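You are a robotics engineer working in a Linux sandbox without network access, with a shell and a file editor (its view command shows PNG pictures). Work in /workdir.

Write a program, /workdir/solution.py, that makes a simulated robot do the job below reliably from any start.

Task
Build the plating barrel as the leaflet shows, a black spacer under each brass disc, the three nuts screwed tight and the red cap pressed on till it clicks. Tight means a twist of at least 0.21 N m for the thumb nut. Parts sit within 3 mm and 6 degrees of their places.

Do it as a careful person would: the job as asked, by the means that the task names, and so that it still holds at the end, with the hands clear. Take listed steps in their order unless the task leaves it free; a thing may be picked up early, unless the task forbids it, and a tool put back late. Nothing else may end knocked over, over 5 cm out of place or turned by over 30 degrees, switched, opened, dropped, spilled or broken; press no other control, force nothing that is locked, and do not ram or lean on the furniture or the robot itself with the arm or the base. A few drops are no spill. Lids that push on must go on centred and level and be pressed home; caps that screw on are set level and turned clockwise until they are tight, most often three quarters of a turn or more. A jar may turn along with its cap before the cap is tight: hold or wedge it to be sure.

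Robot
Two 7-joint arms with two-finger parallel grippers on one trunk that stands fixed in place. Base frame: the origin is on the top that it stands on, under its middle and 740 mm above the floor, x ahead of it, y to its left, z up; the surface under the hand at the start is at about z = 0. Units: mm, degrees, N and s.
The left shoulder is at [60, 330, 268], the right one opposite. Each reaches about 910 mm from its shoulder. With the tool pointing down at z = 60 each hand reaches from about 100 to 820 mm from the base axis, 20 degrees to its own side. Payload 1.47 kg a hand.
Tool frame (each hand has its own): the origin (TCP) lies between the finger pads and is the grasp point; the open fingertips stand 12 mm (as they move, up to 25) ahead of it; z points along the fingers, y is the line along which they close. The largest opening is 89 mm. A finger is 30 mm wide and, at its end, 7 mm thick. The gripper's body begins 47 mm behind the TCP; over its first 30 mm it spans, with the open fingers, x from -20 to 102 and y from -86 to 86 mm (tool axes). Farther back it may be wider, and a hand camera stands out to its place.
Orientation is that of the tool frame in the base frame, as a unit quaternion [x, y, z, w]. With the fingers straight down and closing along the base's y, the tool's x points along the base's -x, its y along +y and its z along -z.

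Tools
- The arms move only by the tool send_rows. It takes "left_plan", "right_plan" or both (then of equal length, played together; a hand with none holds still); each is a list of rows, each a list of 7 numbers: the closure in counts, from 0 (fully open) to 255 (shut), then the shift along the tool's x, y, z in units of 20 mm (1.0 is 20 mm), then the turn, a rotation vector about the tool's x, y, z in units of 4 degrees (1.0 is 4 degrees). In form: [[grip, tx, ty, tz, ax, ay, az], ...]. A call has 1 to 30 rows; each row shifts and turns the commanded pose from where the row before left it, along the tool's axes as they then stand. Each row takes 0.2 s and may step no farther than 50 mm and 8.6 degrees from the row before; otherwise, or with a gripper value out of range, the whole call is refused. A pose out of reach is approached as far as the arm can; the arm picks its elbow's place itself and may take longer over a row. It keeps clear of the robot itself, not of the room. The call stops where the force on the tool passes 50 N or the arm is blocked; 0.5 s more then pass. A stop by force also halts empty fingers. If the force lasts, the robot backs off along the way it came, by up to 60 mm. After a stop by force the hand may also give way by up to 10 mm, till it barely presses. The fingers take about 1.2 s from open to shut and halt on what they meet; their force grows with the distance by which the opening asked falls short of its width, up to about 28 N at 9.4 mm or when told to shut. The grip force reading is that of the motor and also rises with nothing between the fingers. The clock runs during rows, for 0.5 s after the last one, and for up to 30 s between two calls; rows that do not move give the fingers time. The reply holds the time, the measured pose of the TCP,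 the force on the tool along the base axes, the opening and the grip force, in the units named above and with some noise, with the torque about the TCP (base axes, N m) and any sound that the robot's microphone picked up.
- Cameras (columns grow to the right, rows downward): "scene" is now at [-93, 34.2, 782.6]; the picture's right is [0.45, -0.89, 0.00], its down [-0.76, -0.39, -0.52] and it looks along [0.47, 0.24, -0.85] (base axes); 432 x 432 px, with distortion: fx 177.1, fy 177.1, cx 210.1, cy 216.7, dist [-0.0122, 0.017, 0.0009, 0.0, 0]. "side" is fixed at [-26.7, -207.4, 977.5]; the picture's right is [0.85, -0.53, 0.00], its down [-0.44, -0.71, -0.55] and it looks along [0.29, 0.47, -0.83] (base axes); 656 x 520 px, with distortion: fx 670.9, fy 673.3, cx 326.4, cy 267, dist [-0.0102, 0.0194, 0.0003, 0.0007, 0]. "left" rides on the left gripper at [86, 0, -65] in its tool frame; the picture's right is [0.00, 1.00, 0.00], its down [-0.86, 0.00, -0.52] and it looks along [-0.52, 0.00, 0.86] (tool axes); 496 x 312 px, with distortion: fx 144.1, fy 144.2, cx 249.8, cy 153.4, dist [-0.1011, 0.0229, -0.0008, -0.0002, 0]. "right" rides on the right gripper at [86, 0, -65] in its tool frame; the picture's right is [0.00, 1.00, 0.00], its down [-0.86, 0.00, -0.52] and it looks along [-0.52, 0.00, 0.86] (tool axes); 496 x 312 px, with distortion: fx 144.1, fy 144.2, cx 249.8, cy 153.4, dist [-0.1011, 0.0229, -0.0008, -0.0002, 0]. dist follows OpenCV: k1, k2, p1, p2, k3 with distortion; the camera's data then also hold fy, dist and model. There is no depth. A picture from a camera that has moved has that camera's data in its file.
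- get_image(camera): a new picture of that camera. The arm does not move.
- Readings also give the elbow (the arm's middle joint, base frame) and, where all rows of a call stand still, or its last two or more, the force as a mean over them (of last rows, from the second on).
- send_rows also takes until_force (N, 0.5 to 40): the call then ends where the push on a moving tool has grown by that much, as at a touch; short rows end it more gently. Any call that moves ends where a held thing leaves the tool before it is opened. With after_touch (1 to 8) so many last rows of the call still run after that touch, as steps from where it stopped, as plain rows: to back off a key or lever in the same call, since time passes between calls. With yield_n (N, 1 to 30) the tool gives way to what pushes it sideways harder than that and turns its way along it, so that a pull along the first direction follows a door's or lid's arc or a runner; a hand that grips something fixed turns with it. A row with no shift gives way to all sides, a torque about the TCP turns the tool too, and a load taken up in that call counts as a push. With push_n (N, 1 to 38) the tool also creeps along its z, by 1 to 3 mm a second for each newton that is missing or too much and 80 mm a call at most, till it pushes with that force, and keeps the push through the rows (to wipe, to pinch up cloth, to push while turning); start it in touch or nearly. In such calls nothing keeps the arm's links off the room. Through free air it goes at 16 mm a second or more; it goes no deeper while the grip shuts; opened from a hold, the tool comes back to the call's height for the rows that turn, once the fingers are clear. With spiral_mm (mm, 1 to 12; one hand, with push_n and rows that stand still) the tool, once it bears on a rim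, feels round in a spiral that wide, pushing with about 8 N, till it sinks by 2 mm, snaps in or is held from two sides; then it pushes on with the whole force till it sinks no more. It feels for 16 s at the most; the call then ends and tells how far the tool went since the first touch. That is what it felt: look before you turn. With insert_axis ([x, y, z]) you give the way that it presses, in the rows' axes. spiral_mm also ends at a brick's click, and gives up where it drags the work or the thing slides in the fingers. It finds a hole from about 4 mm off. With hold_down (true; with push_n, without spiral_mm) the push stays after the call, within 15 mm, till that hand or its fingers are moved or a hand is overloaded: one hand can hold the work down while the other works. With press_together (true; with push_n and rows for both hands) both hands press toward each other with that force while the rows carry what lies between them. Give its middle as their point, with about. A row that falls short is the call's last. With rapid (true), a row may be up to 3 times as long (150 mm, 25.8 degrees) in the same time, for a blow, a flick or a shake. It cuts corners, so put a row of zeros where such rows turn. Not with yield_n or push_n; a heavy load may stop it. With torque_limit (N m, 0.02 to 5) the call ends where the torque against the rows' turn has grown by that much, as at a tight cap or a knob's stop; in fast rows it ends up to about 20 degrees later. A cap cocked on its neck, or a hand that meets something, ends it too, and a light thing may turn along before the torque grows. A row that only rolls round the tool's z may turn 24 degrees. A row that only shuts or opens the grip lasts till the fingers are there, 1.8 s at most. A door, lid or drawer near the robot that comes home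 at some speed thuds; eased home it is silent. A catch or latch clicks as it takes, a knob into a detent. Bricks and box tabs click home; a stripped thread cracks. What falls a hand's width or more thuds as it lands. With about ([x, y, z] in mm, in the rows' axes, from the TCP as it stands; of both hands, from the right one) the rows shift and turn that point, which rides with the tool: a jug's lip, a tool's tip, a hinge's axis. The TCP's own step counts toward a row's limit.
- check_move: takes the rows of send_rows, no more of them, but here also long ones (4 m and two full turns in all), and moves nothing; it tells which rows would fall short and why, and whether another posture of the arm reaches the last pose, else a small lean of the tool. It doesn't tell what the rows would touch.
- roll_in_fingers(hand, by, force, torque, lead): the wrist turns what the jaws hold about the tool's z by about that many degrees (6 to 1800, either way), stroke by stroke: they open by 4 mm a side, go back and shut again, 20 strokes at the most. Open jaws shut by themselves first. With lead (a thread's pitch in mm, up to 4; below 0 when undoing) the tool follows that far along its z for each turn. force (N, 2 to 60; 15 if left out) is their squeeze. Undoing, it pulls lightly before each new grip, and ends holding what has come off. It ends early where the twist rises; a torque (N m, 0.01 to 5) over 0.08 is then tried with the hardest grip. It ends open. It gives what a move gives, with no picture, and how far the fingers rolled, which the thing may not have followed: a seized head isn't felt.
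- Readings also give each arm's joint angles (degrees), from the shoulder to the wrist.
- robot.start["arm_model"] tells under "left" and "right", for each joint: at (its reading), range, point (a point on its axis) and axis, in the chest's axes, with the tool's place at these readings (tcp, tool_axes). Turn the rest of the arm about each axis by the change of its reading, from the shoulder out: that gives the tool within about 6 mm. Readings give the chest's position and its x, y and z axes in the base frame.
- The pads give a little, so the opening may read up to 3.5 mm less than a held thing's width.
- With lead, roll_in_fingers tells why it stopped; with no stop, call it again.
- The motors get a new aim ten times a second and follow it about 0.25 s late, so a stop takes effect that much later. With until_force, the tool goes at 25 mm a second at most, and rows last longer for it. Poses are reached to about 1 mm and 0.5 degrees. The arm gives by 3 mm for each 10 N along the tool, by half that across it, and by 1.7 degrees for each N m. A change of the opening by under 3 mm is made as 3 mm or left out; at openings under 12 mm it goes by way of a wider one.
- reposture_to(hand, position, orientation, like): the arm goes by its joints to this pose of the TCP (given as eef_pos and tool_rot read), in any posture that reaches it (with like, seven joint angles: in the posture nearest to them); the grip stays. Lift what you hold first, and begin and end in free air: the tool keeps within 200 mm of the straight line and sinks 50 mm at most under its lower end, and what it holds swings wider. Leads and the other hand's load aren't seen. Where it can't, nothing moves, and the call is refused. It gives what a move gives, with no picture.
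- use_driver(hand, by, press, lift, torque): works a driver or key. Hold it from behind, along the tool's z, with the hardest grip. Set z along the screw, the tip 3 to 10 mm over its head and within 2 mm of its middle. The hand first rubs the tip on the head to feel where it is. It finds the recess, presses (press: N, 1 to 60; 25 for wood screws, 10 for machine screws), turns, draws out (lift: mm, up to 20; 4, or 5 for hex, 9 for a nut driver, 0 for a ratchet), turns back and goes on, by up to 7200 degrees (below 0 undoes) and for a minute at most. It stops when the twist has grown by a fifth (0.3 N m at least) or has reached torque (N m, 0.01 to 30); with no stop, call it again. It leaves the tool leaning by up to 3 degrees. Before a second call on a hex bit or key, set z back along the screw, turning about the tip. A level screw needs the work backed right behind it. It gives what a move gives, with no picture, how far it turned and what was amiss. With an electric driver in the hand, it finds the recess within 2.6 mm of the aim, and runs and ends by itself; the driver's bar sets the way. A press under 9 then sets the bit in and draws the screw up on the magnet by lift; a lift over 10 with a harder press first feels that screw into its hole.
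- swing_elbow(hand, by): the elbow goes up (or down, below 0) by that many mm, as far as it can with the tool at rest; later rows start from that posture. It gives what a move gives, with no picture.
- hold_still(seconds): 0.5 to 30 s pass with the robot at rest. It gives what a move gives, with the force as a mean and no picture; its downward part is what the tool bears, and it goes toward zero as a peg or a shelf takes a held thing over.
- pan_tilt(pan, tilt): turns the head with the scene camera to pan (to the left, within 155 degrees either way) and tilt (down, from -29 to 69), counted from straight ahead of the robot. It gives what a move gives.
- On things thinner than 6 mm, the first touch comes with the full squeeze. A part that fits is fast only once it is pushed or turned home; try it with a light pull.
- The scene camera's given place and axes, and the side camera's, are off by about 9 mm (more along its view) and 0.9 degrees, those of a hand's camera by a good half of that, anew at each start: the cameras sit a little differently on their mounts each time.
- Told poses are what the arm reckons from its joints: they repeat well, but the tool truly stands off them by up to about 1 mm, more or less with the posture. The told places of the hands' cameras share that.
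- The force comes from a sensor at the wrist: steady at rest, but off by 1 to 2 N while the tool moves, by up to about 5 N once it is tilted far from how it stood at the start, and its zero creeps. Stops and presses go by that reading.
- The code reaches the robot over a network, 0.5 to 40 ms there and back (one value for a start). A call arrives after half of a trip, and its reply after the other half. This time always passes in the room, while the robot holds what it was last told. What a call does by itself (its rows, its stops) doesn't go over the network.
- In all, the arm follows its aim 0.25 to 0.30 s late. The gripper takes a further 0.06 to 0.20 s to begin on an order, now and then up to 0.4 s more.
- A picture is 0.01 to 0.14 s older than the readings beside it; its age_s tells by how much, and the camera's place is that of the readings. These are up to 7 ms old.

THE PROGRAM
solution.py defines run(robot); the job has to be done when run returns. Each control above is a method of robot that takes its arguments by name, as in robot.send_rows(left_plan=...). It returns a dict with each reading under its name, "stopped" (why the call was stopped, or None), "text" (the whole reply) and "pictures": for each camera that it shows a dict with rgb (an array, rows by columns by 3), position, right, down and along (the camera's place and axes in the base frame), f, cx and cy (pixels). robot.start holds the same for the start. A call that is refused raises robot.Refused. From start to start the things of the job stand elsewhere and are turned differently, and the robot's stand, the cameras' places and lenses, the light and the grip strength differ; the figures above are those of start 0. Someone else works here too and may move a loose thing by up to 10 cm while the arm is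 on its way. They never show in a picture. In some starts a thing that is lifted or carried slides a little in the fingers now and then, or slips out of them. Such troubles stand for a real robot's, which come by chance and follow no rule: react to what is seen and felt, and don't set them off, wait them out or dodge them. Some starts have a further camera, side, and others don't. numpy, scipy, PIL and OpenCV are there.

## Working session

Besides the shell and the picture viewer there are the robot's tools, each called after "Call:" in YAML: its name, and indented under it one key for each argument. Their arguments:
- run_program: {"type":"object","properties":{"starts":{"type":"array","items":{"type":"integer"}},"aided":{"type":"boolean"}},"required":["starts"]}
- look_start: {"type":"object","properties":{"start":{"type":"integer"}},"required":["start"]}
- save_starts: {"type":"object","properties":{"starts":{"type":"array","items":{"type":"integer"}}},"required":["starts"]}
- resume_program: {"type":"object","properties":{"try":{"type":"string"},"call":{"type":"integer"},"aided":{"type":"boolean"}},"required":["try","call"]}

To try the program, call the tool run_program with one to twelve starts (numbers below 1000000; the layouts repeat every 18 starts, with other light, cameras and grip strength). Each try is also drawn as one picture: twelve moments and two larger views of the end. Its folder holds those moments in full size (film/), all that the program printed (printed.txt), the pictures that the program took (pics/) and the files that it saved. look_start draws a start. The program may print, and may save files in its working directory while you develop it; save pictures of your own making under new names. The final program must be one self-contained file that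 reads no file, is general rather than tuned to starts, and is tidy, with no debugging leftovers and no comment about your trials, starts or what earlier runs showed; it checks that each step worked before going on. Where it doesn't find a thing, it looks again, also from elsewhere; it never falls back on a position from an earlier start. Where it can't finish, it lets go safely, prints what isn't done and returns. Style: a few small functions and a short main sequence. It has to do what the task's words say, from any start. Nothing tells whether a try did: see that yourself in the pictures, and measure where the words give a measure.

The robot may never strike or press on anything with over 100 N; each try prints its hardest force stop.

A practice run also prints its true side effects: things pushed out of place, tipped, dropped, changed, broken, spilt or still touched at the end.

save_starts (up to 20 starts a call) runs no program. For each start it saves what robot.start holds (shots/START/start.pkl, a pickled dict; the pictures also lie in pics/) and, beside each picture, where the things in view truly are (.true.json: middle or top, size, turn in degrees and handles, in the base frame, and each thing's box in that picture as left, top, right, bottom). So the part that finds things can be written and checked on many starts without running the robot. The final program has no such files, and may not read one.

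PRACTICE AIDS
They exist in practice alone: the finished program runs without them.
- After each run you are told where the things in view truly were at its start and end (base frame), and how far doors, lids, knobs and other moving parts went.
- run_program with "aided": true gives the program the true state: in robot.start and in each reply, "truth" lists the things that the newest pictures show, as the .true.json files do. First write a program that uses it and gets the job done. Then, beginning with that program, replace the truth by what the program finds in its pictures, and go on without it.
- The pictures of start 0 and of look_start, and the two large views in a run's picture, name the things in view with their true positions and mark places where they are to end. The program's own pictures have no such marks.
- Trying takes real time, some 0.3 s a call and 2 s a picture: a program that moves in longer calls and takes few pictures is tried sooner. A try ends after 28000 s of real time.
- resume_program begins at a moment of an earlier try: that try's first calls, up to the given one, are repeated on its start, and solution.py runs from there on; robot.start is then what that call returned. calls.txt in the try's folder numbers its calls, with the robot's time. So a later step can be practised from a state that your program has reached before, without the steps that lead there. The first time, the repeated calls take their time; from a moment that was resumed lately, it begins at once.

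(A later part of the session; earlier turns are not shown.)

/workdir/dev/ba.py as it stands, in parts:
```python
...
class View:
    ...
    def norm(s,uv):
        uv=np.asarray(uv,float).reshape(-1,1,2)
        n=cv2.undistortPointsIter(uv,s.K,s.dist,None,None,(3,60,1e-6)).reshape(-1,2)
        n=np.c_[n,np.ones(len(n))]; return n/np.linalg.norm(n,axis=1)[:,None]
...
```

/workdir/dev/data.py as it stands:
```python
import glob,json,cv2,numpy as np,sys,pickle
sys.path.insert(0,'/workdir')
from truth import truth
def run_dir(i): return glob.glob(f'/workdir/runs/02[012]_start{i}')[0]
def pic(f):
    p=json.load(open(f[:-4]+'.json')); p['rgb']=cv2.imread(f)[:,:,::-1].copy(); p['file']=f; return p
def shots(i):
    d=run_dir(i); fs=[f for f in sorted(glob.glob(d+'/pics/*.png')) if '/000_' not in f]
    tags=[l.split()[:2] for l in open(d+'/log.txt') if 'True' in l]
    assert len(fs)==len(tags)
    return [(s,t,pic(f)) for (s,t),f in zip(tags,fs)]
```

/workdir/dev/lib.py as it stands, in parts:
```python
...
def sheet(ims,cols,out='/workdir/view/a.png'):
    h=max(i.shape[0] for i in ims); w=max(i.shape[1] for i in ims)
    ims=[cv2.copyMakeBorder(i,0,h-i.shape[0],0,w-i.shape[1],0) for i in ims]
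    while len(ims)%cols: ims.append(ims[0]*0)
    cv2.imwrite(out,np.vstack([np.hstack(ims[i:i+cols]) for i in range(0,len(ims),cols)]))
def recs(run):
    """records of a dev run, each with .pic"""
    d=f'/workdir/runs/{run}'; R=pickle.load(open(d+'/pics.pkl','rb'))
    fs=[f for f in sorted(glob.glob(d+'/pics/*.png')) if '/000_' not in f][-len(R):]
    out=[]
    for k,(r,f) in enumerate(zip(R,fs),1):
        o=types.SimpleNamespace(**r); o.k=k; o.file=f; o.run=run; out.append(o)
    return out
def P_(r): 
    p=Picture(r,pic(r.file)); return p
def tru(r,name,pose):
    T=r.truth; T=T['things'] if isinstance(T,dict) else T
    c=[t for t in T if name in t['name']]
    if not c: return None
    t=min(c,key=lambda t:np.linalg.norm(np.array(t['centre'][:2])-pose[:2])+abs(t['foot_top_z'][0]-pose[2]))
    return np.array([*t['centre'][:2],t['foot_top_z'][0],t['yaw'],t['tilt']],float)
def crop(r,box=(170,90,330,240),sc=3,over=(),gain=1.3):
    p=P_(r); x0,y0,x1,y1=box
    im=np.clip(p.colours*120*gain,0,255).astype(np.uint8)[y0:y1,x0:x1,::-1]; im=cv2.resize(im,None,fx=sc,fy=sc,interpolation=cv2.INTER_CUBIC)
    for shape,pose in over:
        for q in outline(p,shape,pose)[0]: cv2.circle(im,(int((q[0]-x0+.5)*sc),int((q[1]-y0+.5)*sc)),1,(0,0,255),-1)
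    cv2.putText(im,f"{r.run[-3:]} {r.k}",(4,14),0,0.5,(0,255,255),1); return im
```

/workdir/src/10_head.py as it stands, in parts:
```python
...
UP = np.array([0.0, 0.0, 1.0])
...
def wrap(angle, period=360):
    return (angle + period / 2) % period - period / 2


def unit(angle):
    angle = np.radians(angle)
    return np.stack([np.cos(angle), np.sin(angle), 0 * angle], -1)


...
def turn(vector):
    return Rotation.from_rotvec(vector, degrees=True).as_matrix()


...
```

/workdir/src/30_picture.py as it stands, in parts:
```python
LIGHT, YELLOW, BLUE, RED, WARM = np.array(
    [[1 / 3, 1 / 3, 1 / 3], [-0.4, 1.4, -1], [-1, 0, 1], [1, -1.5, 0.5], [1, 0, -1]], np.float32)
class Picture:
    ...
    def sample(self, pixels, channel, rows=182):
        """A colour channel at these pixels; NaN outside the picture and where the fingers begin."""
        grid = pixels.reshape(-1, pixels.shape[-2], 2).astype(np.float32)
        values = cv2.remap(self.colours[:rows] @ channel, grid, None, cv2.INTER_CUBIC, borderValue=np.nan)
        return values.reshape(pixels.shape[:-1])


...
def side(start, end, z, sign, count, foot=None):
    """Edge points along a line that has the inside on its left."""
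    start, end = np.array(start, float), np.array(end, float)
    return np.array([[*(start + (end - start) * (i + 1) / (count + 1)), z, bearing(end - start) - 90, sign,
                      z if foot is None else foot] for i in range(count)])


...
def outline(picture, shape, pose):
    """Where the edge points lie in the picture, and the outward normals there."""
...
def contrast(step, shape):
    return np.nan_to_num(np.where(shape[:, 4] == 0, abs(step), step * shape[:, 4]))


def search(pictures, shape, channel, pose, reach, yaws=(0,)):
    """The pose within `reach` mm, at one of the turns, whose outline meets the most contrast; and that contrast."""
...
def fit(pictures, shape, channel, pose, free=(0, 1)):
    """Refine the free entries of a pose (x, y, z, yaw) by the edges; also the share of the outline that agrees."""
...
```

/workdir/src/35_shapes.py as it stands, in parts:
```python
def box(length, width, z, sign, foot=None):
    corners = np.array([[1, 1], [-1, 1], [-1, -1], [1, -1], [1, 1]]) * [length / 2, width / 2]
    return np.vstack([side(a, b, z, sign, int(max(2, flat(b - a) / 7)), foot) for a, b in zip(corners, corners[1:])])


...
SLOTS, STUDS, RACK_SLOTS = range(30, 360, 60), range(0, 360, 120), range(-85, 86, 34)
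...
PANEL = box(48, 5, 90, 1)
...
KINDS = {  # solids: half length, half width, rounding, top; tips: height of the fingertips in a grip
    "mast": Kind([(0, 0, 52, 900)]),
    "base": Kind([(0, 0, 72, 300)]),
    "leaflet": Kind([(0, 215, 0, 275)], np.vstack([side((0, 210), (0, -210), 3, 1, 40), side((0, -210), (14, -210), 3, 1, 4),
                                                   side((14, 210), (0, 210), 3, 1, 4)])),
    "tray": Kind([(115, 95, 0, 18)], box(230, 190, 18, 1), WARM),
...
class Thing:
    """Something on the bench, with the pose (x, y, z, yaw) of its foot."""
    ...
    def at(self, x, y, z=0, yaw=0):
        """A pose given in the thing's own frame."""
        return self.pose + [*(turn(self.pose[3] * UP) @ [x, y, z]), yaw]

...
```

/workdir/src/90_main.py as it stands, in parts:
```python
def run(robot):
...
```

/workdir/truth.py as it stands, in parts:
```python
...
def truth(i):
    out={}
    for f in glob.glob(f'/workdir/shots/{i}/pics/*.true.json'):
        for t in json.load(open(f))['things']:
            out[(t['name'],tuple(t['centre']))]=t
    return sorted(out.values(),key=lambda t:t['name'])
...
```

```bash
cd /workdir && cat dev/exp.py; for r in 014 015 016; do echo == $r; cat runs/${r}_start0/solution.py;  cat runs/${r}_start0/printed.txt | cut -c1-150 | tail -32; done
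```

```text
import sys,pickle; sys.path.insert(0,'/workdir/dev')
from mot import *
def hands(robot,start=0,grips=(0,0)):
    if 'arm_model' not in robot.start:
        s0=pickle.load(open(f'/workdir/shots/{start}/start.pkl','rb'))
        robot.start['arm_model']=s0['arm_model']; robot.start.setdefault('chest position',s0['chest position'])
    L,R=Hand(robot,'left'),Hand(robot,'right'); L.grip,R.grip=grips
    return L,R
def P(x,y,z): return np.array([x,y,z],float)
def to(h,p,heading=None,step=45,**k):
    h.line(p,heading,step,**k)
def fine(h,p,heading):
    for i in range(2):
        h.line(p,heading,20); 
        if np.linalg.norm(h.pos-p)<0.4: break
def side(robot): robot.get_image(camera='side')
def shut(h): h.grip=255; h.send([[255,0,0,0,0,0,0]])
def extra(rep): print('   ', ' | '.join(l for l in rep['text'].split('\n') if not l.startswith(('left_','right_','chest','head','time')))[:700])
def leaned(h,lean): return upright(h)@Rot.from_euler('y',-lean,degrees=True).as_matrix()
def ik(s,pos,R):
    d=pos-247*R[:,2]-s.shoulder; reach=np.hypot(*d[:2])-76; dist=np.hypot(reach,d[2])
    if not 100<dist<645: return None
    dist=max(dist,140)
    lean=90-np.degrees(np.arctan2(d[2],reach)+np.arccos((297.7**2+dist**2-351.2**2)/(2*297.7*dist)))-10.2
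    bend=180-np.degrees(np.arccos((297.7**2+351.2**2-dist**2)/(2*297.7*351.2)))+22.9
    seed=np.array([s.sense*bearing(d),lean,0,bend,0,180-bend-lean,wrap(-s.sense*(bearing(R[:,0])-bearing(d)))])
    def miss(q):
        p,Q=s.forward(q); return np.r_[p-pos,200*(Q-R).ravel(),.01*q[2]]
    lo,hi=s.limits[:,0]+2,s.limits[:,1]-2
    o=least_squares(miss,np.clip(seed,lo+.1,hi-.1),bounds=(lo,hi),max_nfev=30,xtol=1e-4)
    return o.x if np.linalg.norm(o.fun[:12])<1 else None
def leap(s,pos,R):
    pos=np.array(pos,float); q=ik(s,pos,R)
    if q is None: print('no ik',pos); return False
    try: s.note(s.robot.reposture_to(hand=s.side,position=pos.tolist(),orientation=Rot.from_matrix(R).as_quat().tolist(),like=q.tolist()))
    except s.robot.Refused as e: print('refused',pos,q,e); return False
    return True
def chk(s,pos,R): return s.robot.check_move(**{s.side+'_plan':s.rows(pos,R,10 if np.linalg.norm(pos-s.pos)<290 else 20)})['text'][:230]
== 014
import sys; sys.path.insert(0,'/workdir/dev')
from exp import *
def run(robot):
    L,R=hands(robot,0,(255,0))
    robot.start.pop('arm_model'); L.note(robot.start)
    C=L.pos.copy(); total=0
    def tell(tag): print(f"{tag:8s} t={L.rep['time']} {L.pos} h={L.heading:.1f} F={L.force} Tz={L.rep['left_torque'][2]} op={L.opening} J={L.joints} {L.rep['stopped'] or ''} {L.rep.get('heard','')}")
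    def roll(deg,rate,**k):
        n=int(np.ceil(abs(deg)/rate)); L.send([[L.grip,0,0,0,0,0,deg/n/4]]*n,**k)
    tell('start')
    for i in range(12):
        h0=L.heading; deg=(150 if i==0 else 300); slow=total>1700
        if slow: deg=min(deg,240)
        roll(deg,8 if slow else 24,push_n=3,torque_limit=0.08); tell('screw')
        total+=(h0-L.heading)%360; print(total)
        if L.rep['stopped']: break
        L.open(40); roll(-300,24); tell('back'); L.line(P(C[0],C[1],L.pos[2])); shut(L); tell('shut')
    L.shot()
    L.still(3); tell('rest')
    L.still(5,push_n=20); tell('push')
    for i in range(10):
        L.send([[255,0,0,0,0,0,.5],[255,0,0,0,0,0,0],[255,0,0,0,0,0,0]],push_n=20); tell('twist')
        if abs(L.rep['left_torque'][2])>.45: break
    L.shot(); L.open(44); L.line(L.pos+[0,0,60]); L.shot()
back     t=86.7 [301.1 299.5 147.3] h=150.3 F=[-0.1 -0.1  0. ] Tz=0.01 op=40.5 J=[-26.9 -50.4  34.8 164.9  29.4  63.4 133.1]  
shut     t=88.8 [300.2 299.4 147.6] h=150.0 F=[0.6 1.8 0.4] Tz=0.03 op=30.0 J=[-26.6 -50.7  34.6 165.   29.3  63.5 132.9]  
screw    t=92.3 [300.  299.4 146.2] h=-149.9 F=[0.2 0.4 0.4] Tz=0.02 op=30.0 J=[  35.7  -48.4  -29.7  165.7  -24.8   61.1 -122.3]  
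1050.0112497217435
back     t=96.6 [300.4 299.2 146.3] h=150.3 F=[0.2 0.  0.1] Tz=0.0 op=40.8 J=[-26.9 -50.6  35.2 165.   29.7  63.3 133.2]  
shut     t=98.7 [300.9 299.2 146.2] h=150.1 F=[0.9 1.2 0.6] Tz=-0.01 op=29.5 J=[-26.8 -50.5  34.8 165.1  29.7  63.2 132.7]  
screw    t=102.7 [300.7 299.6 144.9] h=-150.3 F=[-1.2 -0.9  3.4] Tz=0.01 op=29.5 J=[  35.6  -47.9  -29.6  165.7  -24.8   60.7 -122.8]  
1350.4479317424702
back     t=107.0 [300.7 298.7 144.3] h=150.5 F=[ 0.3 -0.1 -0.2] Tz=0.01 op=40.5 J=[-26.9 -50.2  35.2 165.2  30.   63.  133. ]  
shut     t=108.8 [300.7 299.9 144.4] h=150.3 F=[-0.1 -0.2  0.1] Tz=0.03 op=29.5 J=[-26.7 -50.6  35.  165.5  30.   62.7 132.8]  
screw    t=112.3 [300.8 299.9 143.5] h=-150.2 F=[-0.7 -1.3  1. ] Tz=-0.02 op=29.5 J=[  35.1  -47.7  -29.3  166.   -24.7   60.1 -122.9]  
1650.9954257341783
back     t=116.6 [301.  300.  143.7] h=150.5 F=[ 0.  -0.1  0.1] Tz=0.0 op=40.5 J=[-26.9 -50.8  35.4 165.6  30.4  62.5 132.8]  
shut     t=119.1 [300.7 299.3 143.4] h=150.3 F=[0.8 2.3 0.6] Tz=0.01 op=30.0 J=[-27.  -50.3  35.3 165.4  30.2  62.7 132.7]  
screw    t=123.1 [300.8 299.6 142.3] h=-150.2 F=[2.7 1.4 1.4] Tz=-0.03 op=30.0 J=[  34.8  -47.2  -29.1  165.9  -24.3   59.9 -123.3]  
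1951.5429190105826
back     t=127.4 [300.3 299.  141.8] h=150.2 F=[0.  0.  0.1] Tz=-0.01 op=40.8 J=[-26.8 -50.1  35.4 165.5  30.2  62.4 132.8]  
shut     t=129.5 [301.2 299.4 141.7] h=150.2 F=[-0.3 -0.9  0.5] Tz=0.03 op=29.5 J=[-26.9 -49.8  35.4 165.4  30.1  62.3 132.8]  
screw    t=132.1 [301.2 299.3 141.5] h=77.1 F=[-1.5  0.   1.8] Tz=0.02 op=29.5 J=[-11.7 -44.4  20.2 166.6  16.7  57.2  71. ] stopped in row 11 (left h
2024.659575407085
rest     t=133.2 [301.3 299.4 141.5] h=77.2 F=[-0.1  0.1  0.5] Tz=0.04 op=29.5 J=[-11.7 -44.5  20.3 166.6  16.7  57.2  71.1]  
push     t=134.8 [302.6 299.3 141.6] h=77.1 F=[-9.6  1.7 21.1] Tz=-0.06 op=29.5 J=[-11.7 -44.   20.3 166.4  16.6  56.9  71. ]  
twist    t=135.9 [302.8 299.4 141.6] h=75.1 F=[-8.   0.3 20.3] Tz=0.08 op=29.5 J=[-11.4 -43.8  19.8 166.4  16.3  56.8  69.2]  
twist    t=137.1 [303.9 299.3 141.4] h=73.2 F=[-5.4  2.7 19.7] Tz=0.11 op=29.5 J=[-11.1 -43.5  19.5 166.3  15.9  56.6  67.6]  
twist    t=138.2 [304.4 299.3 141.4] h=71.4 F=[-3.8  3.2 18.5] Tz=0.04 op=29.5 J=[-10.7 -43.2  19.1 166.2  15.6  56.4  66. ]  
twist    t=139.3 [304.6 299.3 141.3] h=69.5 F=[-3.6  5.1 20.4] Tz=0.16 op=29.5 J=[-10.3 -43.1  18.7 166.2  15.2  56.3  64.4]  
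twist    t=140.5 [304.6 299.3 141.3] h=67.3 F=[-3.5  1.4 20.6] Tz=0.15 op=29.5 J=[ -9.9 -43.   18.2 166.2  14.9  56.2  62.5]  
twist    t=141.6 [304.6 299.2 141.3] h=65.5 F=[-2.8  0.6 20.1] Tz=0.19 op=29.5 J=[ -9.5 -42.9  17.8 166.2  14.6  56.2  61. ]  
twist    t=142.8 [304.6 299.2 141.3] h=63.6 F=[-3.3  1.1 20.4] Tz=0.2 op=29.5 J=[ -9.1 -42.8  17.4 166.2  14.2  56.1  59.4]  
twist    t=143.9 [304.6 299.2 141.3] h=61.3 F=[-3.2  1.3 20.2] Tz=0.18 op=29.5 J=[ -8.7 -42.7  16.9 166.3  13.8  56.   57.4]  
twist    t=145.0 [304.7 299.2 141.3] h=59.3 F=[-3.1  1.6 19.7] Tz=0.21 op=29.5 J=[ -8.3 -42.7  16.5 166.3  13.5  55.9  55.8]  
twist    t=146.2 [304.7 299.2 141.3] h=57.4 F=[-4.3  0.8 22.3] Tz=0.2 op=29.5 J=[ -7.9 -42.6  16.1 166.3  13.1  55.8  54.1]  
== 015
import sys; sys.path.insert(0,'/workdir/dev')
from exp import *
def run(robot):
    L,R=hands(robot,0,(255,0))
    robot.start.pop('arm_model'); L.note(robot.start)
    def tell(tag): print(f"{tag:8s} t={L.rep['time']} {L.pos} h={L.heading:.1f} F={L.force} T={L.rep['left_torque']} op={L.opening} {L.rep['stopped'] or ''} {L.rep.get('heard','')}")
    tell('start')
    for i in range(24):
        L.send([[255,0,0,0,0,0,1],[255,0,0,0,0,0,0],[255,0,0,0,0,0,0]],push_n=20 if i<12 else 32); tell('twist')
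        if i%4==3: L.shot()
    print(L.rep['text'][:600])
    L.shot(); L.open(44); L.line(L.pos+[0,0,60]); L.shot()
twist    t=158.7 [304.5 299.4 141.6] h=13.6 F=[-2.6  0.5 19.3] T=[0.05, 0.32, 0.18] op=29.5  
twist    t=159.9 [304.5 299.5 141.6] h=9.4 F=[-4.4  1.8 22.1] T=[-0.16, 0.25, 0.17] op=29.5  
twist    t=161.0 [304.8 299.5 141.6] h=5.6 F=[-10.9   2.5  33.8] T=[-0.18, 0.43, 0.26] op=29.5  
twist    t=162.2 [305.5 299.4 141.4] h=1.6 F=[-8.8  4.2 33.3] T=[-0.14, 0.42, 0.24] op=29.5  
twist    t=163.3 [305.9 299.4 141.3] h=-2.2 F=[-7.7  4.9 32.6] T=[-0.21, 0.4, 0.23] op=29.5  
twist    t=164.4 [306.2 299.4 141.3] h=-6.5 F=[-8.6  3.8 32.6] T=[-0.2, 0.38, 0.3] op=29.5  
twist    t=165.6 [306.4 299.3 141.3] h=-10.3 F=[-7.7  4.3 31. ] T=[-0.17, 0.42, 0.31] op=29.5  
twist    t=166.8 [306.7 299.1 141.4] h=-14.2 F=[-4.3  1.7 30.4] T=[-0.17, 0.49, 0.34] op=29.5  
twist    t=167.9 [306.7 299.2 141.5] h=-18.4 F=[-5.2  2.7 31.1] T=[-0.31, 0.4, 0.27] op=29.5  
twist    t=169.0 [306.9 299.2 141.5] h=-22.3 F=[-4.6  2.3 30.7] T=[-0.17, 0.45, 0.25] op=29.5  
twist    t=170.2 [307.1 299.  141.5] h=-26.3 F=[-5.2  2.5 31.2] T=[-0.33, 0.44, 0.28] op=29.2  
twist    t=171.3 [307.2 298.9 141.5] h=-30.3 F=[-4.9  2.1 31.1] T=[-0.18, 0.5, 0.28] op=29.2  
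twist    t=172.4 [307.6 298.7 141.5] h=-34.4 F=[-3.  -1.3 29.6] T=[-0.18, 0.58, 0.26] op=29.2  
twist    t=173.6 [307.7 298.6 141.5] h=-38.5 F=[-4.6 -0.6 32. ] T=[-0.17, 0.53, 0.19] op=29.5  
time: 173.6
left_eef_pos: [307.7, 298.6, 141.5]
left_tool_rot: [0.944, -0.33, 0.005, 0.003]
left_contact_force: [-4.6, -0.6, 32.0]
left_mean force: [-5.09, -1.46, 32.69]
left_torque: [-0.17, 0.53, 0.19]
left_opening: 29.5
left_finger_force: 28.4
left_joint angles: [11.6, -40.9, -5.0, 166.4, -3.6, 54.0, -28.7]
left_elbow: [-87.8, 364.9, 523.9]
right_eef_pos: [349.7, -250.1, 300.2]
right_tool_rot: [0.708, -0.706, 0.001, 0.0]
right_contact_force: [-0.3, -0.1, 0.0]
right_mean force: [-0.2, 0.06, 0.13]
right_torque: [0.02, -0.04, 0.0]
right_opening: 88.8
right_finger_force: 0.0
right_joint angles: 
== 016
import sys; sys.path.insert(0,'/workdir/dev')
from exp import *
def run(robot):
    L,R=hands(robot,0,(255,0))
    robot.start.pop('arm_model'); L.note(robot.start)
    def tell(tag): print(f"{tag:8s} t={L.rep['time']} {L.pos} h={L.heading:.1f} F={L.force} T={L.rep['left_torque']} op={L.opening} {(L.rep['stopped'] or '')[:60]} {L.rep.get('heard','')}")
    def roll(deg,rate,**k):
        n=int(np.ceil(abs(deg)/rate)); L.send([[L.grip,0,0,0,0,0,deg/n/4]]*n,**k)
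    L.open(40); L.line(P(301,299.4,147),77); shut(L); tell('start')
    roll(240,8,torque_limit=0.08); tell('seat'); L.shot()
    L.still(3); tell('rest')
    L.still(5,push_n=20); tell('push')
    for i in range(24):
        L.send([[255,0,0,0,0,0,.75],[255,0,0,0,0,0,0],[255,0,0,0,0,0,0]],push_n=20 if i<12 else 30); tell('twist')
        if i%4==3: L.shot()
    L.shot(); L.open(44); L.line(L.pos+[0,0,60]); L.shot()
start    t=136.3 [300.8 299.3 147.1] h=76.8 F=[0.8 0.1 0.4] T=[0.0, -0.03, 0.01] op=30.0  
seat     t=140.6 [301.4 299.8 146.5] h=-62.3 F=[-0.2 -0.5  0. ] T=[0.02, -0.06, -0.09] op=30.0 stopped in row 19 (left hand): the torque grew by the a
rest     t=141.7 [301.4 299.8 146.5] h=-62.2 F=[-0.3 -0.5  0.1] T=[0.04, -0.04, -0.05] op=30.0  
push     t=143.3 [302.2 299.8 145.8] h=-62.0 F=[-8.  -0.5 19.7] T=[-0.01, 0.2, 0.04] op=30.0  
twist    t=144.4 [302.3 299.7 145.4] h=-64.9 F=[-7.3 -0.3 18.8] T=[-0.03, 0.16, 0.07] op=30.0  
twist    t=145.5 [302.8 299.8 144.9] h=-67.6 F=[-8.2  0.3 20. ] T=[-0.01, 0.21, 0.08] op=30.0  
twist    t=146.7 [302.9 299.3 143.8] h=-70.9 F=[-8.2 -0.3 20. ] T=[-0.01, 0.23, 0.08] op=30.0  
twist    t=147.8 [303.2 299.4 143.3] h=-74.1 F=[-8.7  0.  20.3] T=[-0.04, 0.16, -0.05] op=30.0  
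twist    t=149.0 [303.4 299.3 143.1] h=-76.8 F=[-8.  -0.2 19.6] T=[0.0, 0.21, 0.12] op=30.0  
twist    t=150.1 [303.5 299.4 142.8] h=-79.6 F=[-5.7  1.5 18.6] T=[0.05, 0.14, 0.12] op=30.0  
twist    t=151.3 [303.4 299.3 141.5] h=-82.9 F=[-5.4  0.7 18.4] T=[0.02, 0.15, 0.12] op=30.0  
twist    t=152.4 [303.5 299.  141.5] h=-85.4 F=[-4.4 -1.8 20.5] T=[0.16, 0.48, 0.29] op=29.5  
twist    t=153.6 [303.9 299.1 141.5] h=-88.5 F=[-4.9 -2.6 20.4] T=[0.17, 0.35, 0.35] op=29.5  
twist    t=154.7 [304.4 298.8 141.4] h=-91.3 F=[-5.7 -2.4 21. ] T=[0.21, 0.27, 0.29] op=29.5  
twist    t=155.8 [304.9 299.1 141.4] h=-94.5 F=[-1.7 -1.3 19.2] T=[0.21, 0.47, 0.23] op=29.2  
twist    t=157.0 [304.9 298.8 141.4] h=-97.2 F=[-3.5 -1.4 21.4] T=[0.18, 0.28, 0.32] op=29.2  
twist    t=158.1 [305.6 299.3 141.5] h=-100.0 F=[-10.2  -0.3  33. ] T=[0.33, 0.6, 0.47] op=29.5  
twist    t=159.3 [306.5 299.2 141.6] h=-103.2 F=[-5.4 -2.1 30.3] T=[0.08, 0.61, 0.42] op=29.5  
twist    t=160.4 [306.6 299.1 141.6] h=-106.3 F=[-5.  -2.1 29.9] T=[0.07, 0.58, 0.44] op=29.5  
twist    t=161.5 [306.7 299.2 141.6] h=-109.1 F=[-4.8 -1.6 30.2] T=[0.22, 0.66, 0.43] op=29.5  
twist    t=162.7 [306.7 299.  141.6] h=-112.3 F=[-5.6 -2.7 30.4] T=[0.15, 0.37, 0.27] op=30.0  
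twist    t=163.8 [306.5 298.8 141.6] h=-115.1 F=[-4.7 -2.6 30.1] T=[0.29, 0.61, 0.37] op=30.0  
twist    t=165.0 [306.  298.6 141.5] h=-118.4 F=[-4.8 -1.8 29.9] T=[0.23, 0.5, 0.33] op=30.0  
twist    t=166.1 [306.4 299.  141.5] h=-121.2 F=[-3.4 -1.4 27.6] T=[0.09, 0.55, 0.41] op=29.5  
twist    t=167.3 [305.8 298.7 141.5] h=-124.3 F=[-5.4 -4.1 28.6] T=[0.21, 0.71, 0.32] op=29.5  
twist    t=168.4 [306.1 299.1 141.5] h=-127.2 F=[-4.7 -1.9 28.6] T=[0.19, 0.52, 0.51] op=29.5  
twist    t=169.6 [305.5 298.9 141.5] h=-130.1 F=[-7.1 -2.8 29.3] T=[0.19, 0.42, 0.55] op=29.2  
twist    t=170.7 [306.1 299.6 141.4] h=-133.2 F=[-6.1  1.9 29.1] T=[-0.13, 0.32, 0.51] op=29.2  
```

```bash
cd /workdir && grep -l roll_in_fingers runs/*/solution.py; for r in 011 012 013; do echo == $r; cat runs/${r}_start0/solution.py | tail -14 | cut -c1-260;  cat runs/${r}_start0/printed.txt | cut -c1-260 | tail -14; done
```

```text
runs/012_start0/solution.py
runs/013_start0/solution.py
== 011
        L.line(q+[0,0,90+25-depth+112],h); L.shot()
        L.line(q+[0,0,180],h,step=5,until_force=6); L.say('enter'); 
        L.line(q+[0,0,100],h,step=5,until_force=6); L.say('down'); L.shot()
        L.open(13); L.say('open'); L.line(q+[0,0,200],h); L.shot()
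    panel((296,438),119,16,29,(1.5,0))
    panel((263,431),179,16,89,(0,1.5))
    panel((230,423),239,18,-31,(-1.5,0))
    panel((197,415),299,14,29,(0,0),2)
    L.jump([280,500,250],90); L.open(60)
    for h in (0,60,120,180):
        L.jump(P(237,614,130)-86*unit(h),h) if h>60 else None
        L.shot()
        L.jump([237,614,130],h); L.shot()
    L.jump([237,614,130],101); L.line(P(237,614,70),101); L.shot()
shut       t=223.8 [262.9 431.9 107.5] h=103.4 F=[-0.3 -0.4  0.2] T=[0.04, 0.02, 0.0] op=4.8 gf=26.2 st=None 
enter      t=228.9 [249.6 238.  205.4] h=89.0 F=[-0.1  0.4  0.8] T=[0.07, -0.02, 0.0] op=4.8 gf=26.3 st=stopped in row 3 (left hand): the force on the tool changed by as much as was asked; the commanded pose now lies on the row's line, as far along as the tool
down       t=229.9 [249.3 238.  205.4] h=89.0 F=[-0.3  0.7  0.8] T=[0.07, 0.01, -0.01] op=4.8 gf=26.6 st=stopped in row 2 (left hand): the force on the tool changed by as much as was asked; the commanded pose now lies on the row's line, as far along as the too
open       t=231.4 [249.3 238.  205.3] h=89.0 F=[-0.1 -0.2  0.1] T=[0.03, -0.03, 0.0] op=12.8 gf=0.0 st=None {'heard': 'thud'}
at         t=237.8 [229.8 423.2 105.1] h=102.9 F=[-0.1 -0.2  0.3] T=[0.02, -0.03, 0.01] op=16.0 gf=0.1 st=None 
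shut       t=239.2 [229.8 423.2 105. ] h=103.4 F=[-0.1 -0.3  0.3] T=[0.04, -0.03, 0.0] op=4.8 gf=26.6 st=None 
enter      t=245.4 [273.4 194.4 180.4] h=-31.0 F=[ 0.1 -0.8 -0.1] T=[0.02, 0.03, 0.0] op=4.8 gf=26.2 st=None 
down       t=249.2 [273.7 193.8 113.1] h=-31.0 F=[-0.5 -0.1  1. ] T=[0.03, 0.01, 0.01] op=4.8 gf=25.8 st=stopped in row 16 (left hand): the force on the tool changed by as much as was asked; the commanded pose now lies on the row's line, as far along as the to
open       t=250.1 [273.2 194.6 112.9] h=-31.0 F=[-0.1 -0.1  0.2] T=[0.02, -0.03, 0.01] op=12.8 gf=0.0 st=None 
at         t=257.0 [196.7 414.8 109.3] h=103.0 F=[-0.1 -0.3  0.4] T=[0.04, -0.02, 0.01] op=16.0 gf=0.1 st=None 
shut       t=258.3 [196.7 414.7 109.2] h=103.0 F=[-0.1 -0.2  0.3] T=[0.03, -0.02, 0.0] op=4.8 gf=26.4 st=None 
enter      t=263.7 [324.8 193.  201.4] h=30.9 F=[ 0.2  0.  -1.7] T=[0.02, -0.02, -0.13] op=5.2 gf=25.8 st=stopped in row 5 (left hand): the force on the tool changed by as much as was asked; the commanded pose now lies on the row's line, as far along as the to
down       t=268.2 [324.7 193.  117.2] h=31.0 F=[0.7 0.1 1.4] T=[0.01, -0.02, -0.17] op=5.2 gf=26.6 st=stopped in row 20 (left hand): the force on the tool changed by as much as was asked; the commanded pose now lies on the row's line, as far along as the tool
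open       t=269.4 [324.6 193.1 117.1] h=31.4 F=[-0.1 -0.3  0.3] T=[0.04, -0.03, 0.02] op=12.8 gf=0.1 st=None 
== 012
    W=P(300,238,0); E=P(237.3,613.7,0)
    L.jump([280,430,260],90); L.open(56); L.jump(E+[0,0,130],101); L.line(E+[0,0,60],101)
    L.line(E+[0,0,34],101,step=10,until_force=8); L.say('at'); shut(L); L.say('shut'); L.shot()
    L.line(E+[0,0,230],101); L.say('up'); L.shot(); L.jump([300,430,230],95); L.jump(W+[0,0,230],89); L.shot()
    L.line(W+[0,0,190],89); L.shot(); L.line(W+[0,0,172],89,step=5,until_force=6); L.say('near'); L.shot()
    L.line(W+[0,0,130],89,step=3,until_force=6); L.say('down'); L.shot(); side(robot)
    L.open(50); L.line(W+[0,0,200],89); L.shot()
    N=P(140,77,0); S=W+61.5*unit(89)
    L.jump(N+[0,0,200],0); L.line(N+[0,0,80],0); L.shot()
    L.line(N+[0,0,28],0,step=10,until_force=8); L.say('at'); shut(L); L.say('shut'); L.shot()
    L.line(N+[0,0,220],0); L.jump(S+[0,0,220],0); L.shot(); L.line(S+[0,0,168],0); L.shot()
    L.line(S+[0,0,130],0,step=3,until_force=5); L.say('down'); L.shot(); side(robot)
    for i in range(3):
        rep=L.note(robot.roll_in_fingers(hand='left',by=720,lead=1.25,torque=0.3)); L.say('roll'); extra(rep); L.shot()
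at         t=32.3 [237.4 613.4  34.5] h=101.0 F=[ 0.1 -0.1  0.1] T=[0.01, 0.01, 0.01] op=56.0 gf=0.0 st=None 
shut       t=33.7 [237.3 613.2  34.5] h=101.0 F=[-0.2 -0.7  1.2] T=[0.05, 0.22, 0.06] op=37.5 gf=27.7 st=None 
up         t=35.4 [237.  614.  229.5] h=101.0 F=[ 0.1 -0.2 -2.3] T=[0.02, 0.0, 0.01] op=37.5 gf=28.0 st=None 
near       t=40.5 [299.6 238.5 171.5] h=89.1 F=[-0.1 -0.2 -2.4] T=[0.03, -0.01, 0.01] op=37.5 gf=27.4 st=None 
down       t=43.6 [299.6 238.4 141.1] h=88.5 F=[-0.2 -0.1 -2.3] T=[0.02, 0.0, 0.01] op=37.5 gf=27.3 st=stopped in row 13 (left hand): the force on the tool changed by as much as was asked; the commanded pose now lies on the row's line, as far along as the tool
at         t=51.4 [140.2  77.5  27.7] h=0.2 F=[ 0.  -0.2  0.2] T=[0.02, 0.0, 0.0] op=50.5 gf=0.0 st=None 
shut       t=52.7 [140.2  77.6  27.8] h=-0.1 F=[ 0.1 -0.2  0.3] T=[0.02, 0.0, 0.01] op=30.0 gf=28.1 st=None 
down       t=59.2 [300.9 299.1 151.8] h=-0.1 F=[ 0.7 -0.4  0.5] T=[0.0, 0.0, 0.0] op=30.0 gf=28.3 st=stopped in row 7 (left hand): the force on the tool changed by as much as was asked; the commanded pose now lies on the row's line, as far along as the tool go
roll       t=102.1 [299.4 302.  150.8] h=179.3 F=[0. 0. 0.] T=[0.0, -0.01, 0.0] op=44.8 gf=0.0 st=None {'fingers rolled': 720.0, 'strokes': 5}
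    fingers rolled: 720.0 | strokes: 5
roll       t=153.8 [301.4 302.9 148.8] h=178.9 F=[-0.1 -0.2  0.1] T=[0.02, -0.03, 0.0] op=44.8 gf=0.2 st=None {'fingers rolled': 720.0, 'strokes': 5}
    fingers rolled: 720.0 | strokes: 5
roll       t=204.7 [301.4 304.7 145.8] h=178.1 F=[ 0.1 -0.4 -0.1] T=[0.05, 0.0, 0.01] op=44.5 gf=0.1 st=None {'fingers rolled': 720.0, 'strokes': 5}
    fingers rolled: 720.0 | strokes: 5
== 013
import sys; sys.path.insert(0,'/workdir/dev')
from exp import *
def run(robot):
    L,R=hands(robot,0,(counts(44),0))
    L.say('start')
    for i in range(3):
        rep=L.note(robot.roll_in_fingers(hand='left',by=720,lead=1.25,torque=0.3)); L.say('roll'); extra(rep); L.shot()
        if rep['fingers rolled']<700: break
    shut(L); L.say('shut')
    for i in range(6):
        L.send([[255,0,0,0,0,0,.5],[255,0,0,0,0,0,0],[255,0,0,0,0,0,0]]); L.say('twist')
    L.shot(); L.open(44); L.line(L.pos+[0,0,60]); L.shot()
start      t=204.7 [301.8 304.4 146.1] h=178.1 F=[ 0.  -0.3 -0.1] T=[0.04, -0.01, 0.01] op=44.5 gf=0.0 st=None {'taken': '', 'arm_model': {'left': {'at': [-35.64, -21.54, 4.07, 127.11, 1.56, 74.43, 147.71], 'range': [[-175.0, 175.0], [-116.0, 118.0], [-175.0, 
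roll       t=229.9 [301.6 304.3 146.7] h=-92.8 F=[ 0.  -0.2  0.1] T=[0.03, 0.0, 0.0] op=44.8 gf=0.0 st=the twist at the wrist rose to the torque asked for {'fingers rolled': 143.0, 'strokes': 3}
    fingers rolled: 143.0 | strokes: 3 | stopped: the twist at the wrist rose to the torque asked for
shut       t=231.5 [301.6 304.3 146.8] h=-92.8 F=[ 0.1 -0.1  0.2] T=[0.02, -0.03, -0.01] op=30.0 gf=27.8 st=None 
twist      t=232.6 [301.5 304.3 146.8] h=-94.5 F=[ 0.8 -0.6  0.2] T=[0.08, 0.2, 0.14] op=30.0 gf=27.8 st=None 
twist      t=233.8 [301.4 304.4 146.7] h=-96.4 F=[ 0.4 -0.1  0.1] T=[0.07, 0.17, 0.21] op=30.0 gf=28.2 st=None 
twist      t=234.9 [301.4 304.4 146.7] h=-98.4 F=[-1.   0.1  0.7] T=[-0.01, -0.14, 0.18] op=30.0 gf=28.0 st=None 
twist      t=236.1 [301.2 304.3 146.7] h=-100.5 F=[ 1.3 -0.5  0.1] T=[0.09, 0.06, 0.1] op=30.0 gf=28.1 st=None 
twist      t=237.2 [301.3 304.4 146.7] h=-102.6 F=[ 0.4 -0.1  0.2] T=[0.06, 0.02, 0.14] op=29.5 gf=28.0 st=None 
twist      t=238.3 [301.3 304.5 146.7] h=-104.4 F=[-0.1 -0.3  0.7] T=[0.03, 0.04, 0.19] op=29.5 gf=28.0 st=None 
```

```bash
cd /workdir/dev && cat > t20.py <<'E'
from lib import *
T=truth(0)
for t in T:
    if t['name'] in('bearing bush','end plate','contact rod') or 'cap' in t['name'] or 'nut' in t['name']: print(t)
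ims=[]
for run in('023_start5','023_start13'):
    R=recs(run)
    for r in R:
        if r.k>=49 and r.k<=51:
            p=P_(r); th=[Thing(*x) for x in r.things]; rack=[t for t in th if t.name=='rack'][0]
            if r.k==49:
                sh=box(70,216,30,1,0)
                pose,sc=search([p],sh,WARM,rack.pose,10,(-4,-2,0,2,4)); pose,su=fit([p],sh,WARM,pose,(0,1,3))
                print(run,rack.pose,pose,sc,su)
                rack.pose=pose
                over=[(sh,pose)]
                for y in RACK_SLOTS:
                    q=rack.at(0,y,8); t=tru(r,'panel',q); print('  ',None if t is None else ((q[:3]-t[:3])@turn(q[3]*UP),wrap(q[3]-t[3],180),t[4])); over.append((PANEL,q))
                ims.append(crop(r,(60,0,440,240),2,over))
            if r.k==51: ims.append(crop(r,(60,0,440,240),2))
sheet(ims,2)
E
python3 t20.py
```

```text
{'name': 'bearing bush', 'centre': [161.0, 284.0, 11.0], 'size': [32.0, 32.0, 22.0], 'yaw': -16.0, 'tilt': 0, 'foot_top_z': [0.0, 22.0], 'box': [101, -23, 131, 10]}
{'name': 'contact rod', 'centre': [350.0, 55.0, 74.0], 'size': [24.0, 24.0, 131.0], 'yaw': -90.0, 'tilt': 0, 'foot_top_z': [9.0, 140.0], 'box': [-61, 93, 73, 123]}
{'name': 'end plate', 'centre': [237.0, 614.0, 12.0], 'size': [152.0, 152.0, 24.0], 'yaw': 161.0, 'tilt': 0, 'foot_top_z': [0.0, 24.0], 'box': [257, -6, 335, 85]}
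023_start5 [280. 328.   0.  90.] [280.62 330.96   0.    89.71] 0.3057483020946039 0.5569234014488758
   (array([0.52, 0.39, 0.  ]), np.float64(-0.2945347515196204), np.float64(0.0))
   (array([0.7 , 0.39, 0.  ]), np.float64(-0.2945347515196204), np.float64(0.0))
   (array([0.87, 0.39, 0.  ]), np.float64(-0.2945347515196204), np.float64(0.0))
   (array([1.05, 0.39, 0.  ]), np.float64(-0.2945347515196204), np.float64(0.0))
   (array([1.22, 0.39, 0.  ]), np.float64(-0.2945347515196204), np.float64(0.0))
   (array([1.39, 0.39, 0.  ]), np.float64(-0.2945347515196204), np.float64(0.0))
023_start13 [216.  10.   0.  69.] [214.31   8.71   0.    69.78] 0.23356187112407714 0.4318827766614656
   (array([-2.23,  1.23,  0.  ]), np.float64(-0.2170108152698731), np.float64(0.0))
   (array([-1.49,  1.4 ,  0.  ]), np.float64(-0.2170108152698731), np.float64(0.0))
   (array([-1.69,  1.23,  0.  ]), np.float64(-0.2170108152698731), np.float64(0.0))
   (array([-1.9 ,  1.05,  0.  ]), np.float64(-0.2170108152698731), np.float64(0.0))
   (array([-1.16,  1.22,  0.  ]), np.float64(-0.2170108152698731), np.float64(0.0))
   (array([-1.36,  1.05,  0.  ]), np.float64(-0.2170108152698731), np.float64(0.0))
```

View /workdir/view/a.png

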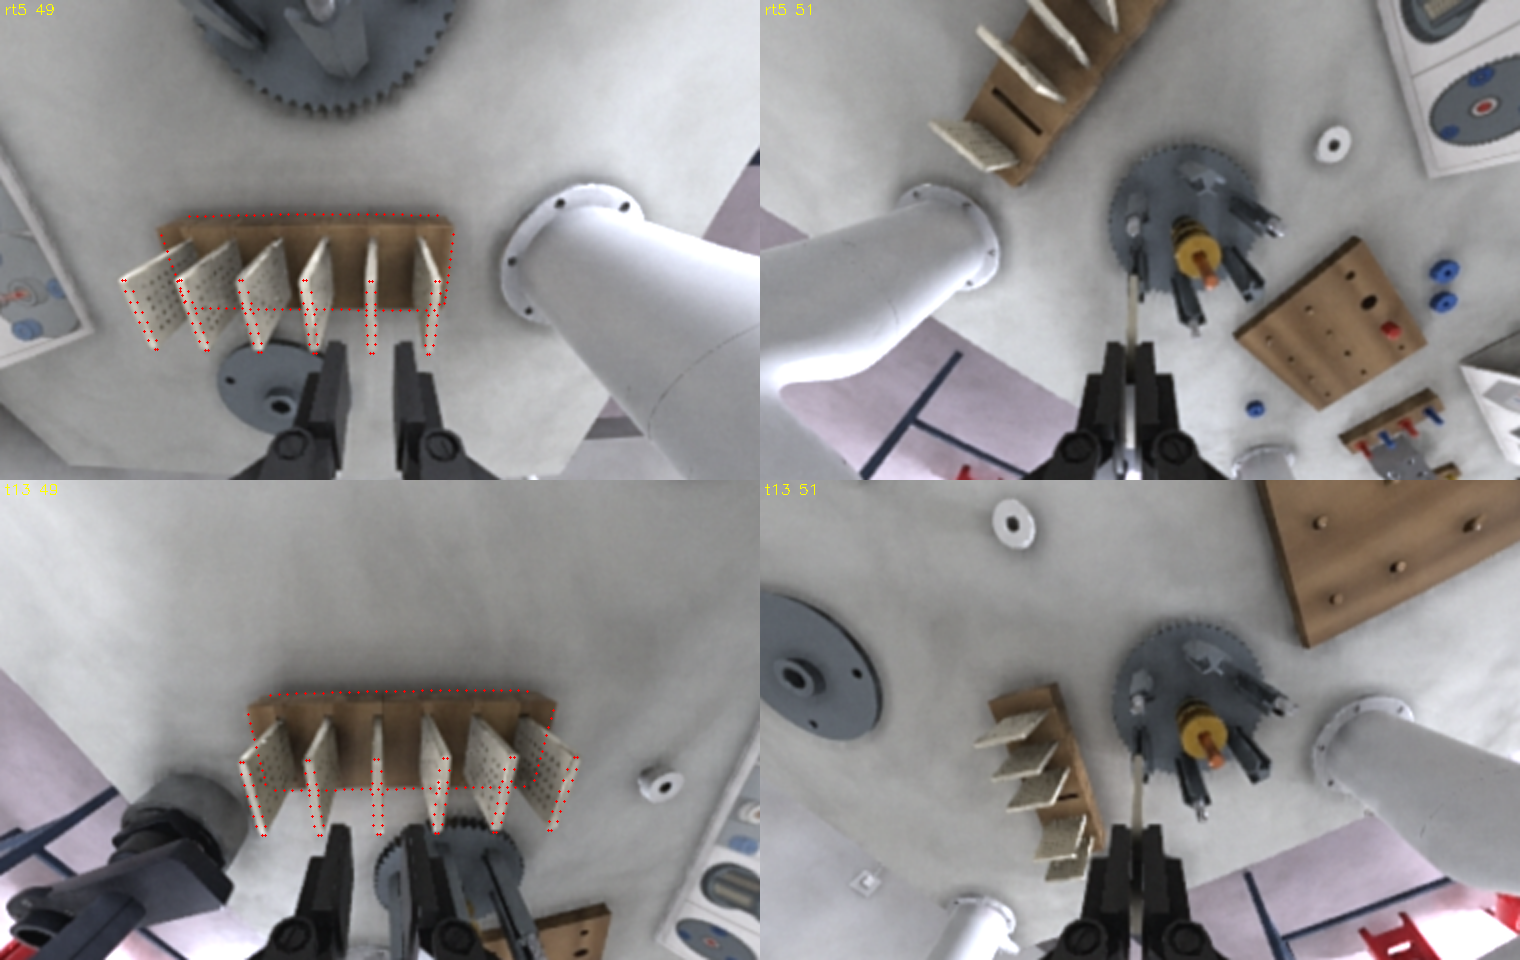

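```bash
cd /workdir/dev && cat > t21.py <<'E'
from lib import *
def arc(radius,z,sign,half=50):
    return np.array([[*radius*unit(a)[:2],z,a,sign,z] for a in np.linspace(-half,half,9)])
HELD=dict(rod=arc(12,10,1,60),spacer=arc(9,0,-1),disc=arc(18,0,1),panel=side((24,-2),(24,2),0,1,3))
ims=[]
for run in('023_start5','023_start13'):
    for r in recs(run):
        if r.hold is None or r.opening<1: continue
        name,pose,lean=r.hold; t=tru(r,name,pose)
        if t is None or np.linalg.norm(t[:3]-pose[:3])>25: continue
        p=P_(r); sh=HELD[name]; ch=KINDS[name].channel
        xs=np.arange(-22,22.01,.25); sc=[]
        q=pose.copy(); q[2]=t[2]
        for x in xs:
            px,n=outline(p,sh,q+[*(r.rot[:,0]*x),0]); sc.append(contrast(p.sample(px-.7*n,ch,230)-p.sample(px+.7*n,ch,230),sh).mean())
        sc=np.array(sc); tx=((t[:3]-pose[:3])@r.rot)
        k=np.argmax(np.where(abs(xs-tx[0])<5,sc,-9)); 
        print(run[-2:],r.k,name,r.tag[-1],f"z={r.pos[2]:.0f} true {tx} est {xs[k]:.2f} err {xs[k]-tx[0]:.2f} sc {sc[k]:.2f} global {xs[sc.argmax()]} {sc.max():.2f}")
        if run[-1]=='5' or name=='panel': ims.append(crop(r,(205,95,295,225),3,[(sh,q+[*(r.rot[:,0]*xs[k]),0])]))
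sheet(ims,6)
E
python3 t21.py
```

```text
t5 22 rod pick z=178 true [-1.93  0.85  0.09] est -1.75 err 0.18 sc 0.08 global -1.75 0.08
t5 23 rod sight z=290 true [-1.72  0.43  0.4 ] est -2.00 err -0.28 sc 0.09 global -2.0 0.09
t5 24 rod sight z=190 true [-1.63 -0.04  0.9 ] est -2.25 err -0.62 sc 0.09 global -2.25 0.09
t5 26 spacer pick z=86 true [0.87 0.89 0.3 ] est -0.25 err -1.12 sc 0.18 global -0.25 0.18
t5 27 spacer sight z=221 true [ 0.57  0.21 -0.6 ] est 0.25 err -0.32 sc 0.46 global 0.25 0.46
t5 30 disc pick z=67 true [ 0.74 -0.18  0.4 ] est -0.25 err -0.99 sc 0.10 global -0.25 0.10
t5 31 disc sight z=220 true [ 0.35 -0.22  0.4 ] est -0.50 err -0.85 sc 0.09 global -0.5 0.09
t5 34 spacer pick z=86 true [ 0.13 -0.11 -0.  ] est -0.50 err -0.63 sc 0.25 global -0.5 0.25
t5 35 spacer sight z=220 true [-0.14 -0.14  0.6 ] est -1.00 err -0.86 sc 0.47 global -1.0 0.47
t5 38 disc pick z=66 true [ 0.74 -0.19 -0.2 ] est 0.00 err -0.74 sc 0.11 global 0.0 0.11
t5 39 disc sight z=221 true [0.71 0.09 0.4 ] est 0.50 err -0.21 sc 0.09 global 0.5 0.09
t5 42 spacer pick z=68 true [ 0.14  0.55 -0.1 ] est -0.50 err -0.64 sc 0.31 global -0.5 0.31
t5 43 spacer sight z=220 true [0.66 0.62 0.2 ] est -0.25 err -0.91 sc 0.46 global -0.25 0.46
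t5 46 disc pick z=83 true [-0.41  0.28 -0.  ] est -1.75 err -1.34 sc 0.04 global -6.25 0.05
t5 47 disc sight z=220 true [-0.81 -0.41  0.09] est -1.50 err -0.69 sc 0.09 global -1.5 0.09
t5 50 panel pick z=149 true [-18.94   0.29  -0.2 ] est -19.00 err -0.06 sc 0.64 global -19.0 0.64
t5 51 panel sight z=254 true [-18.03  -0.07   3.08] est -18.00 err 0.03 sc 0.39 global -18.0 0.39
13 22 rod pick z=178 true [-0.73  0.64  0.1 ] est -1.75 err -1.02 sc 0.07 global -1.75 0.07
13 23 rod sight z=290 true [-0.28  0.13  0.  ] est -1.75 err -1.47 sc 0.10 global -1.75 0.10
13 24 rod sight z=190 true [-1.1   0.03  0.5 ] est -2.00 err -0.90 sc 0.10 global -2.0 0.10
13 26 spacer pick z=68 true [ 0.87  0.13 -0.19] est -0.25 err -1.12 sc 0.49 global -0.25 0.49
13 27 spacer sight z=220 true [ 0.68  0.69 -0.4 ] est -0.75 err -1.43 sc 0.36 global -0.75 0.36
13 30 disc pick z=66 true [1.33 0.12 0.51] est -0.50 err -1.83 sc 0.11 global -0.5 0.11
13 31 disc sight z=220 true [ 1.13  0.49 -0.31] est -0.50 err -1.63 sc 0.10 global -0.5 0.10
13 34 spacer pick z=68 true [ 0.96  0.66 -0.6 ] est -0.75 err -1.71 sc 0.49 global -0.75 0.49
13 35 spacer sight z=219 true [0.64 1.03 0.1 ] est -1.25 err -1.89 sc 0.39 global -1.25 0.39
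13 38 disc pick z=67 true [ 0.83  0.88 -0.39] est -0.25 err -1.08 sc 0.11 global -0.25 0.11
13 39 disc sight z=220 true [ 0.38  0.74 -0.4 ] est -0.50 err -0.88 sc 0.10 global -0.5 0.10
13 42 spacer pick z=68 true [0.82 0.22 0.1 ] est -1.00 err -1.82 sc 0.48 global -1.0 0.48
13 43 spacer sight z=220 true [0.54 0.42 0.2 ] est -0.75 err -1.29 sc 0.35 global -0.75 0.35
13 46 disc pick z=66 true [0.05 0.52 0.1 ] est -1.00 err -1.05 sc 0.09 global -1.0 0.09
13 47 disc sight z=220 true [-0.37  0.33 -0.3 ] est -1.50 err -1.13 sc 0.11 global -1.5 0.11
13 50 panel pick z=150 true [-15.99   0.64  -0.49] est -17.75 err -1.76 sc 0.30 global -17.75 0.30
13 51 panel sight z=255 true [-15.74  -0.02   0.1 ] est -17.50 err -1.76 sc 0.33 global -17.5 0.33
```

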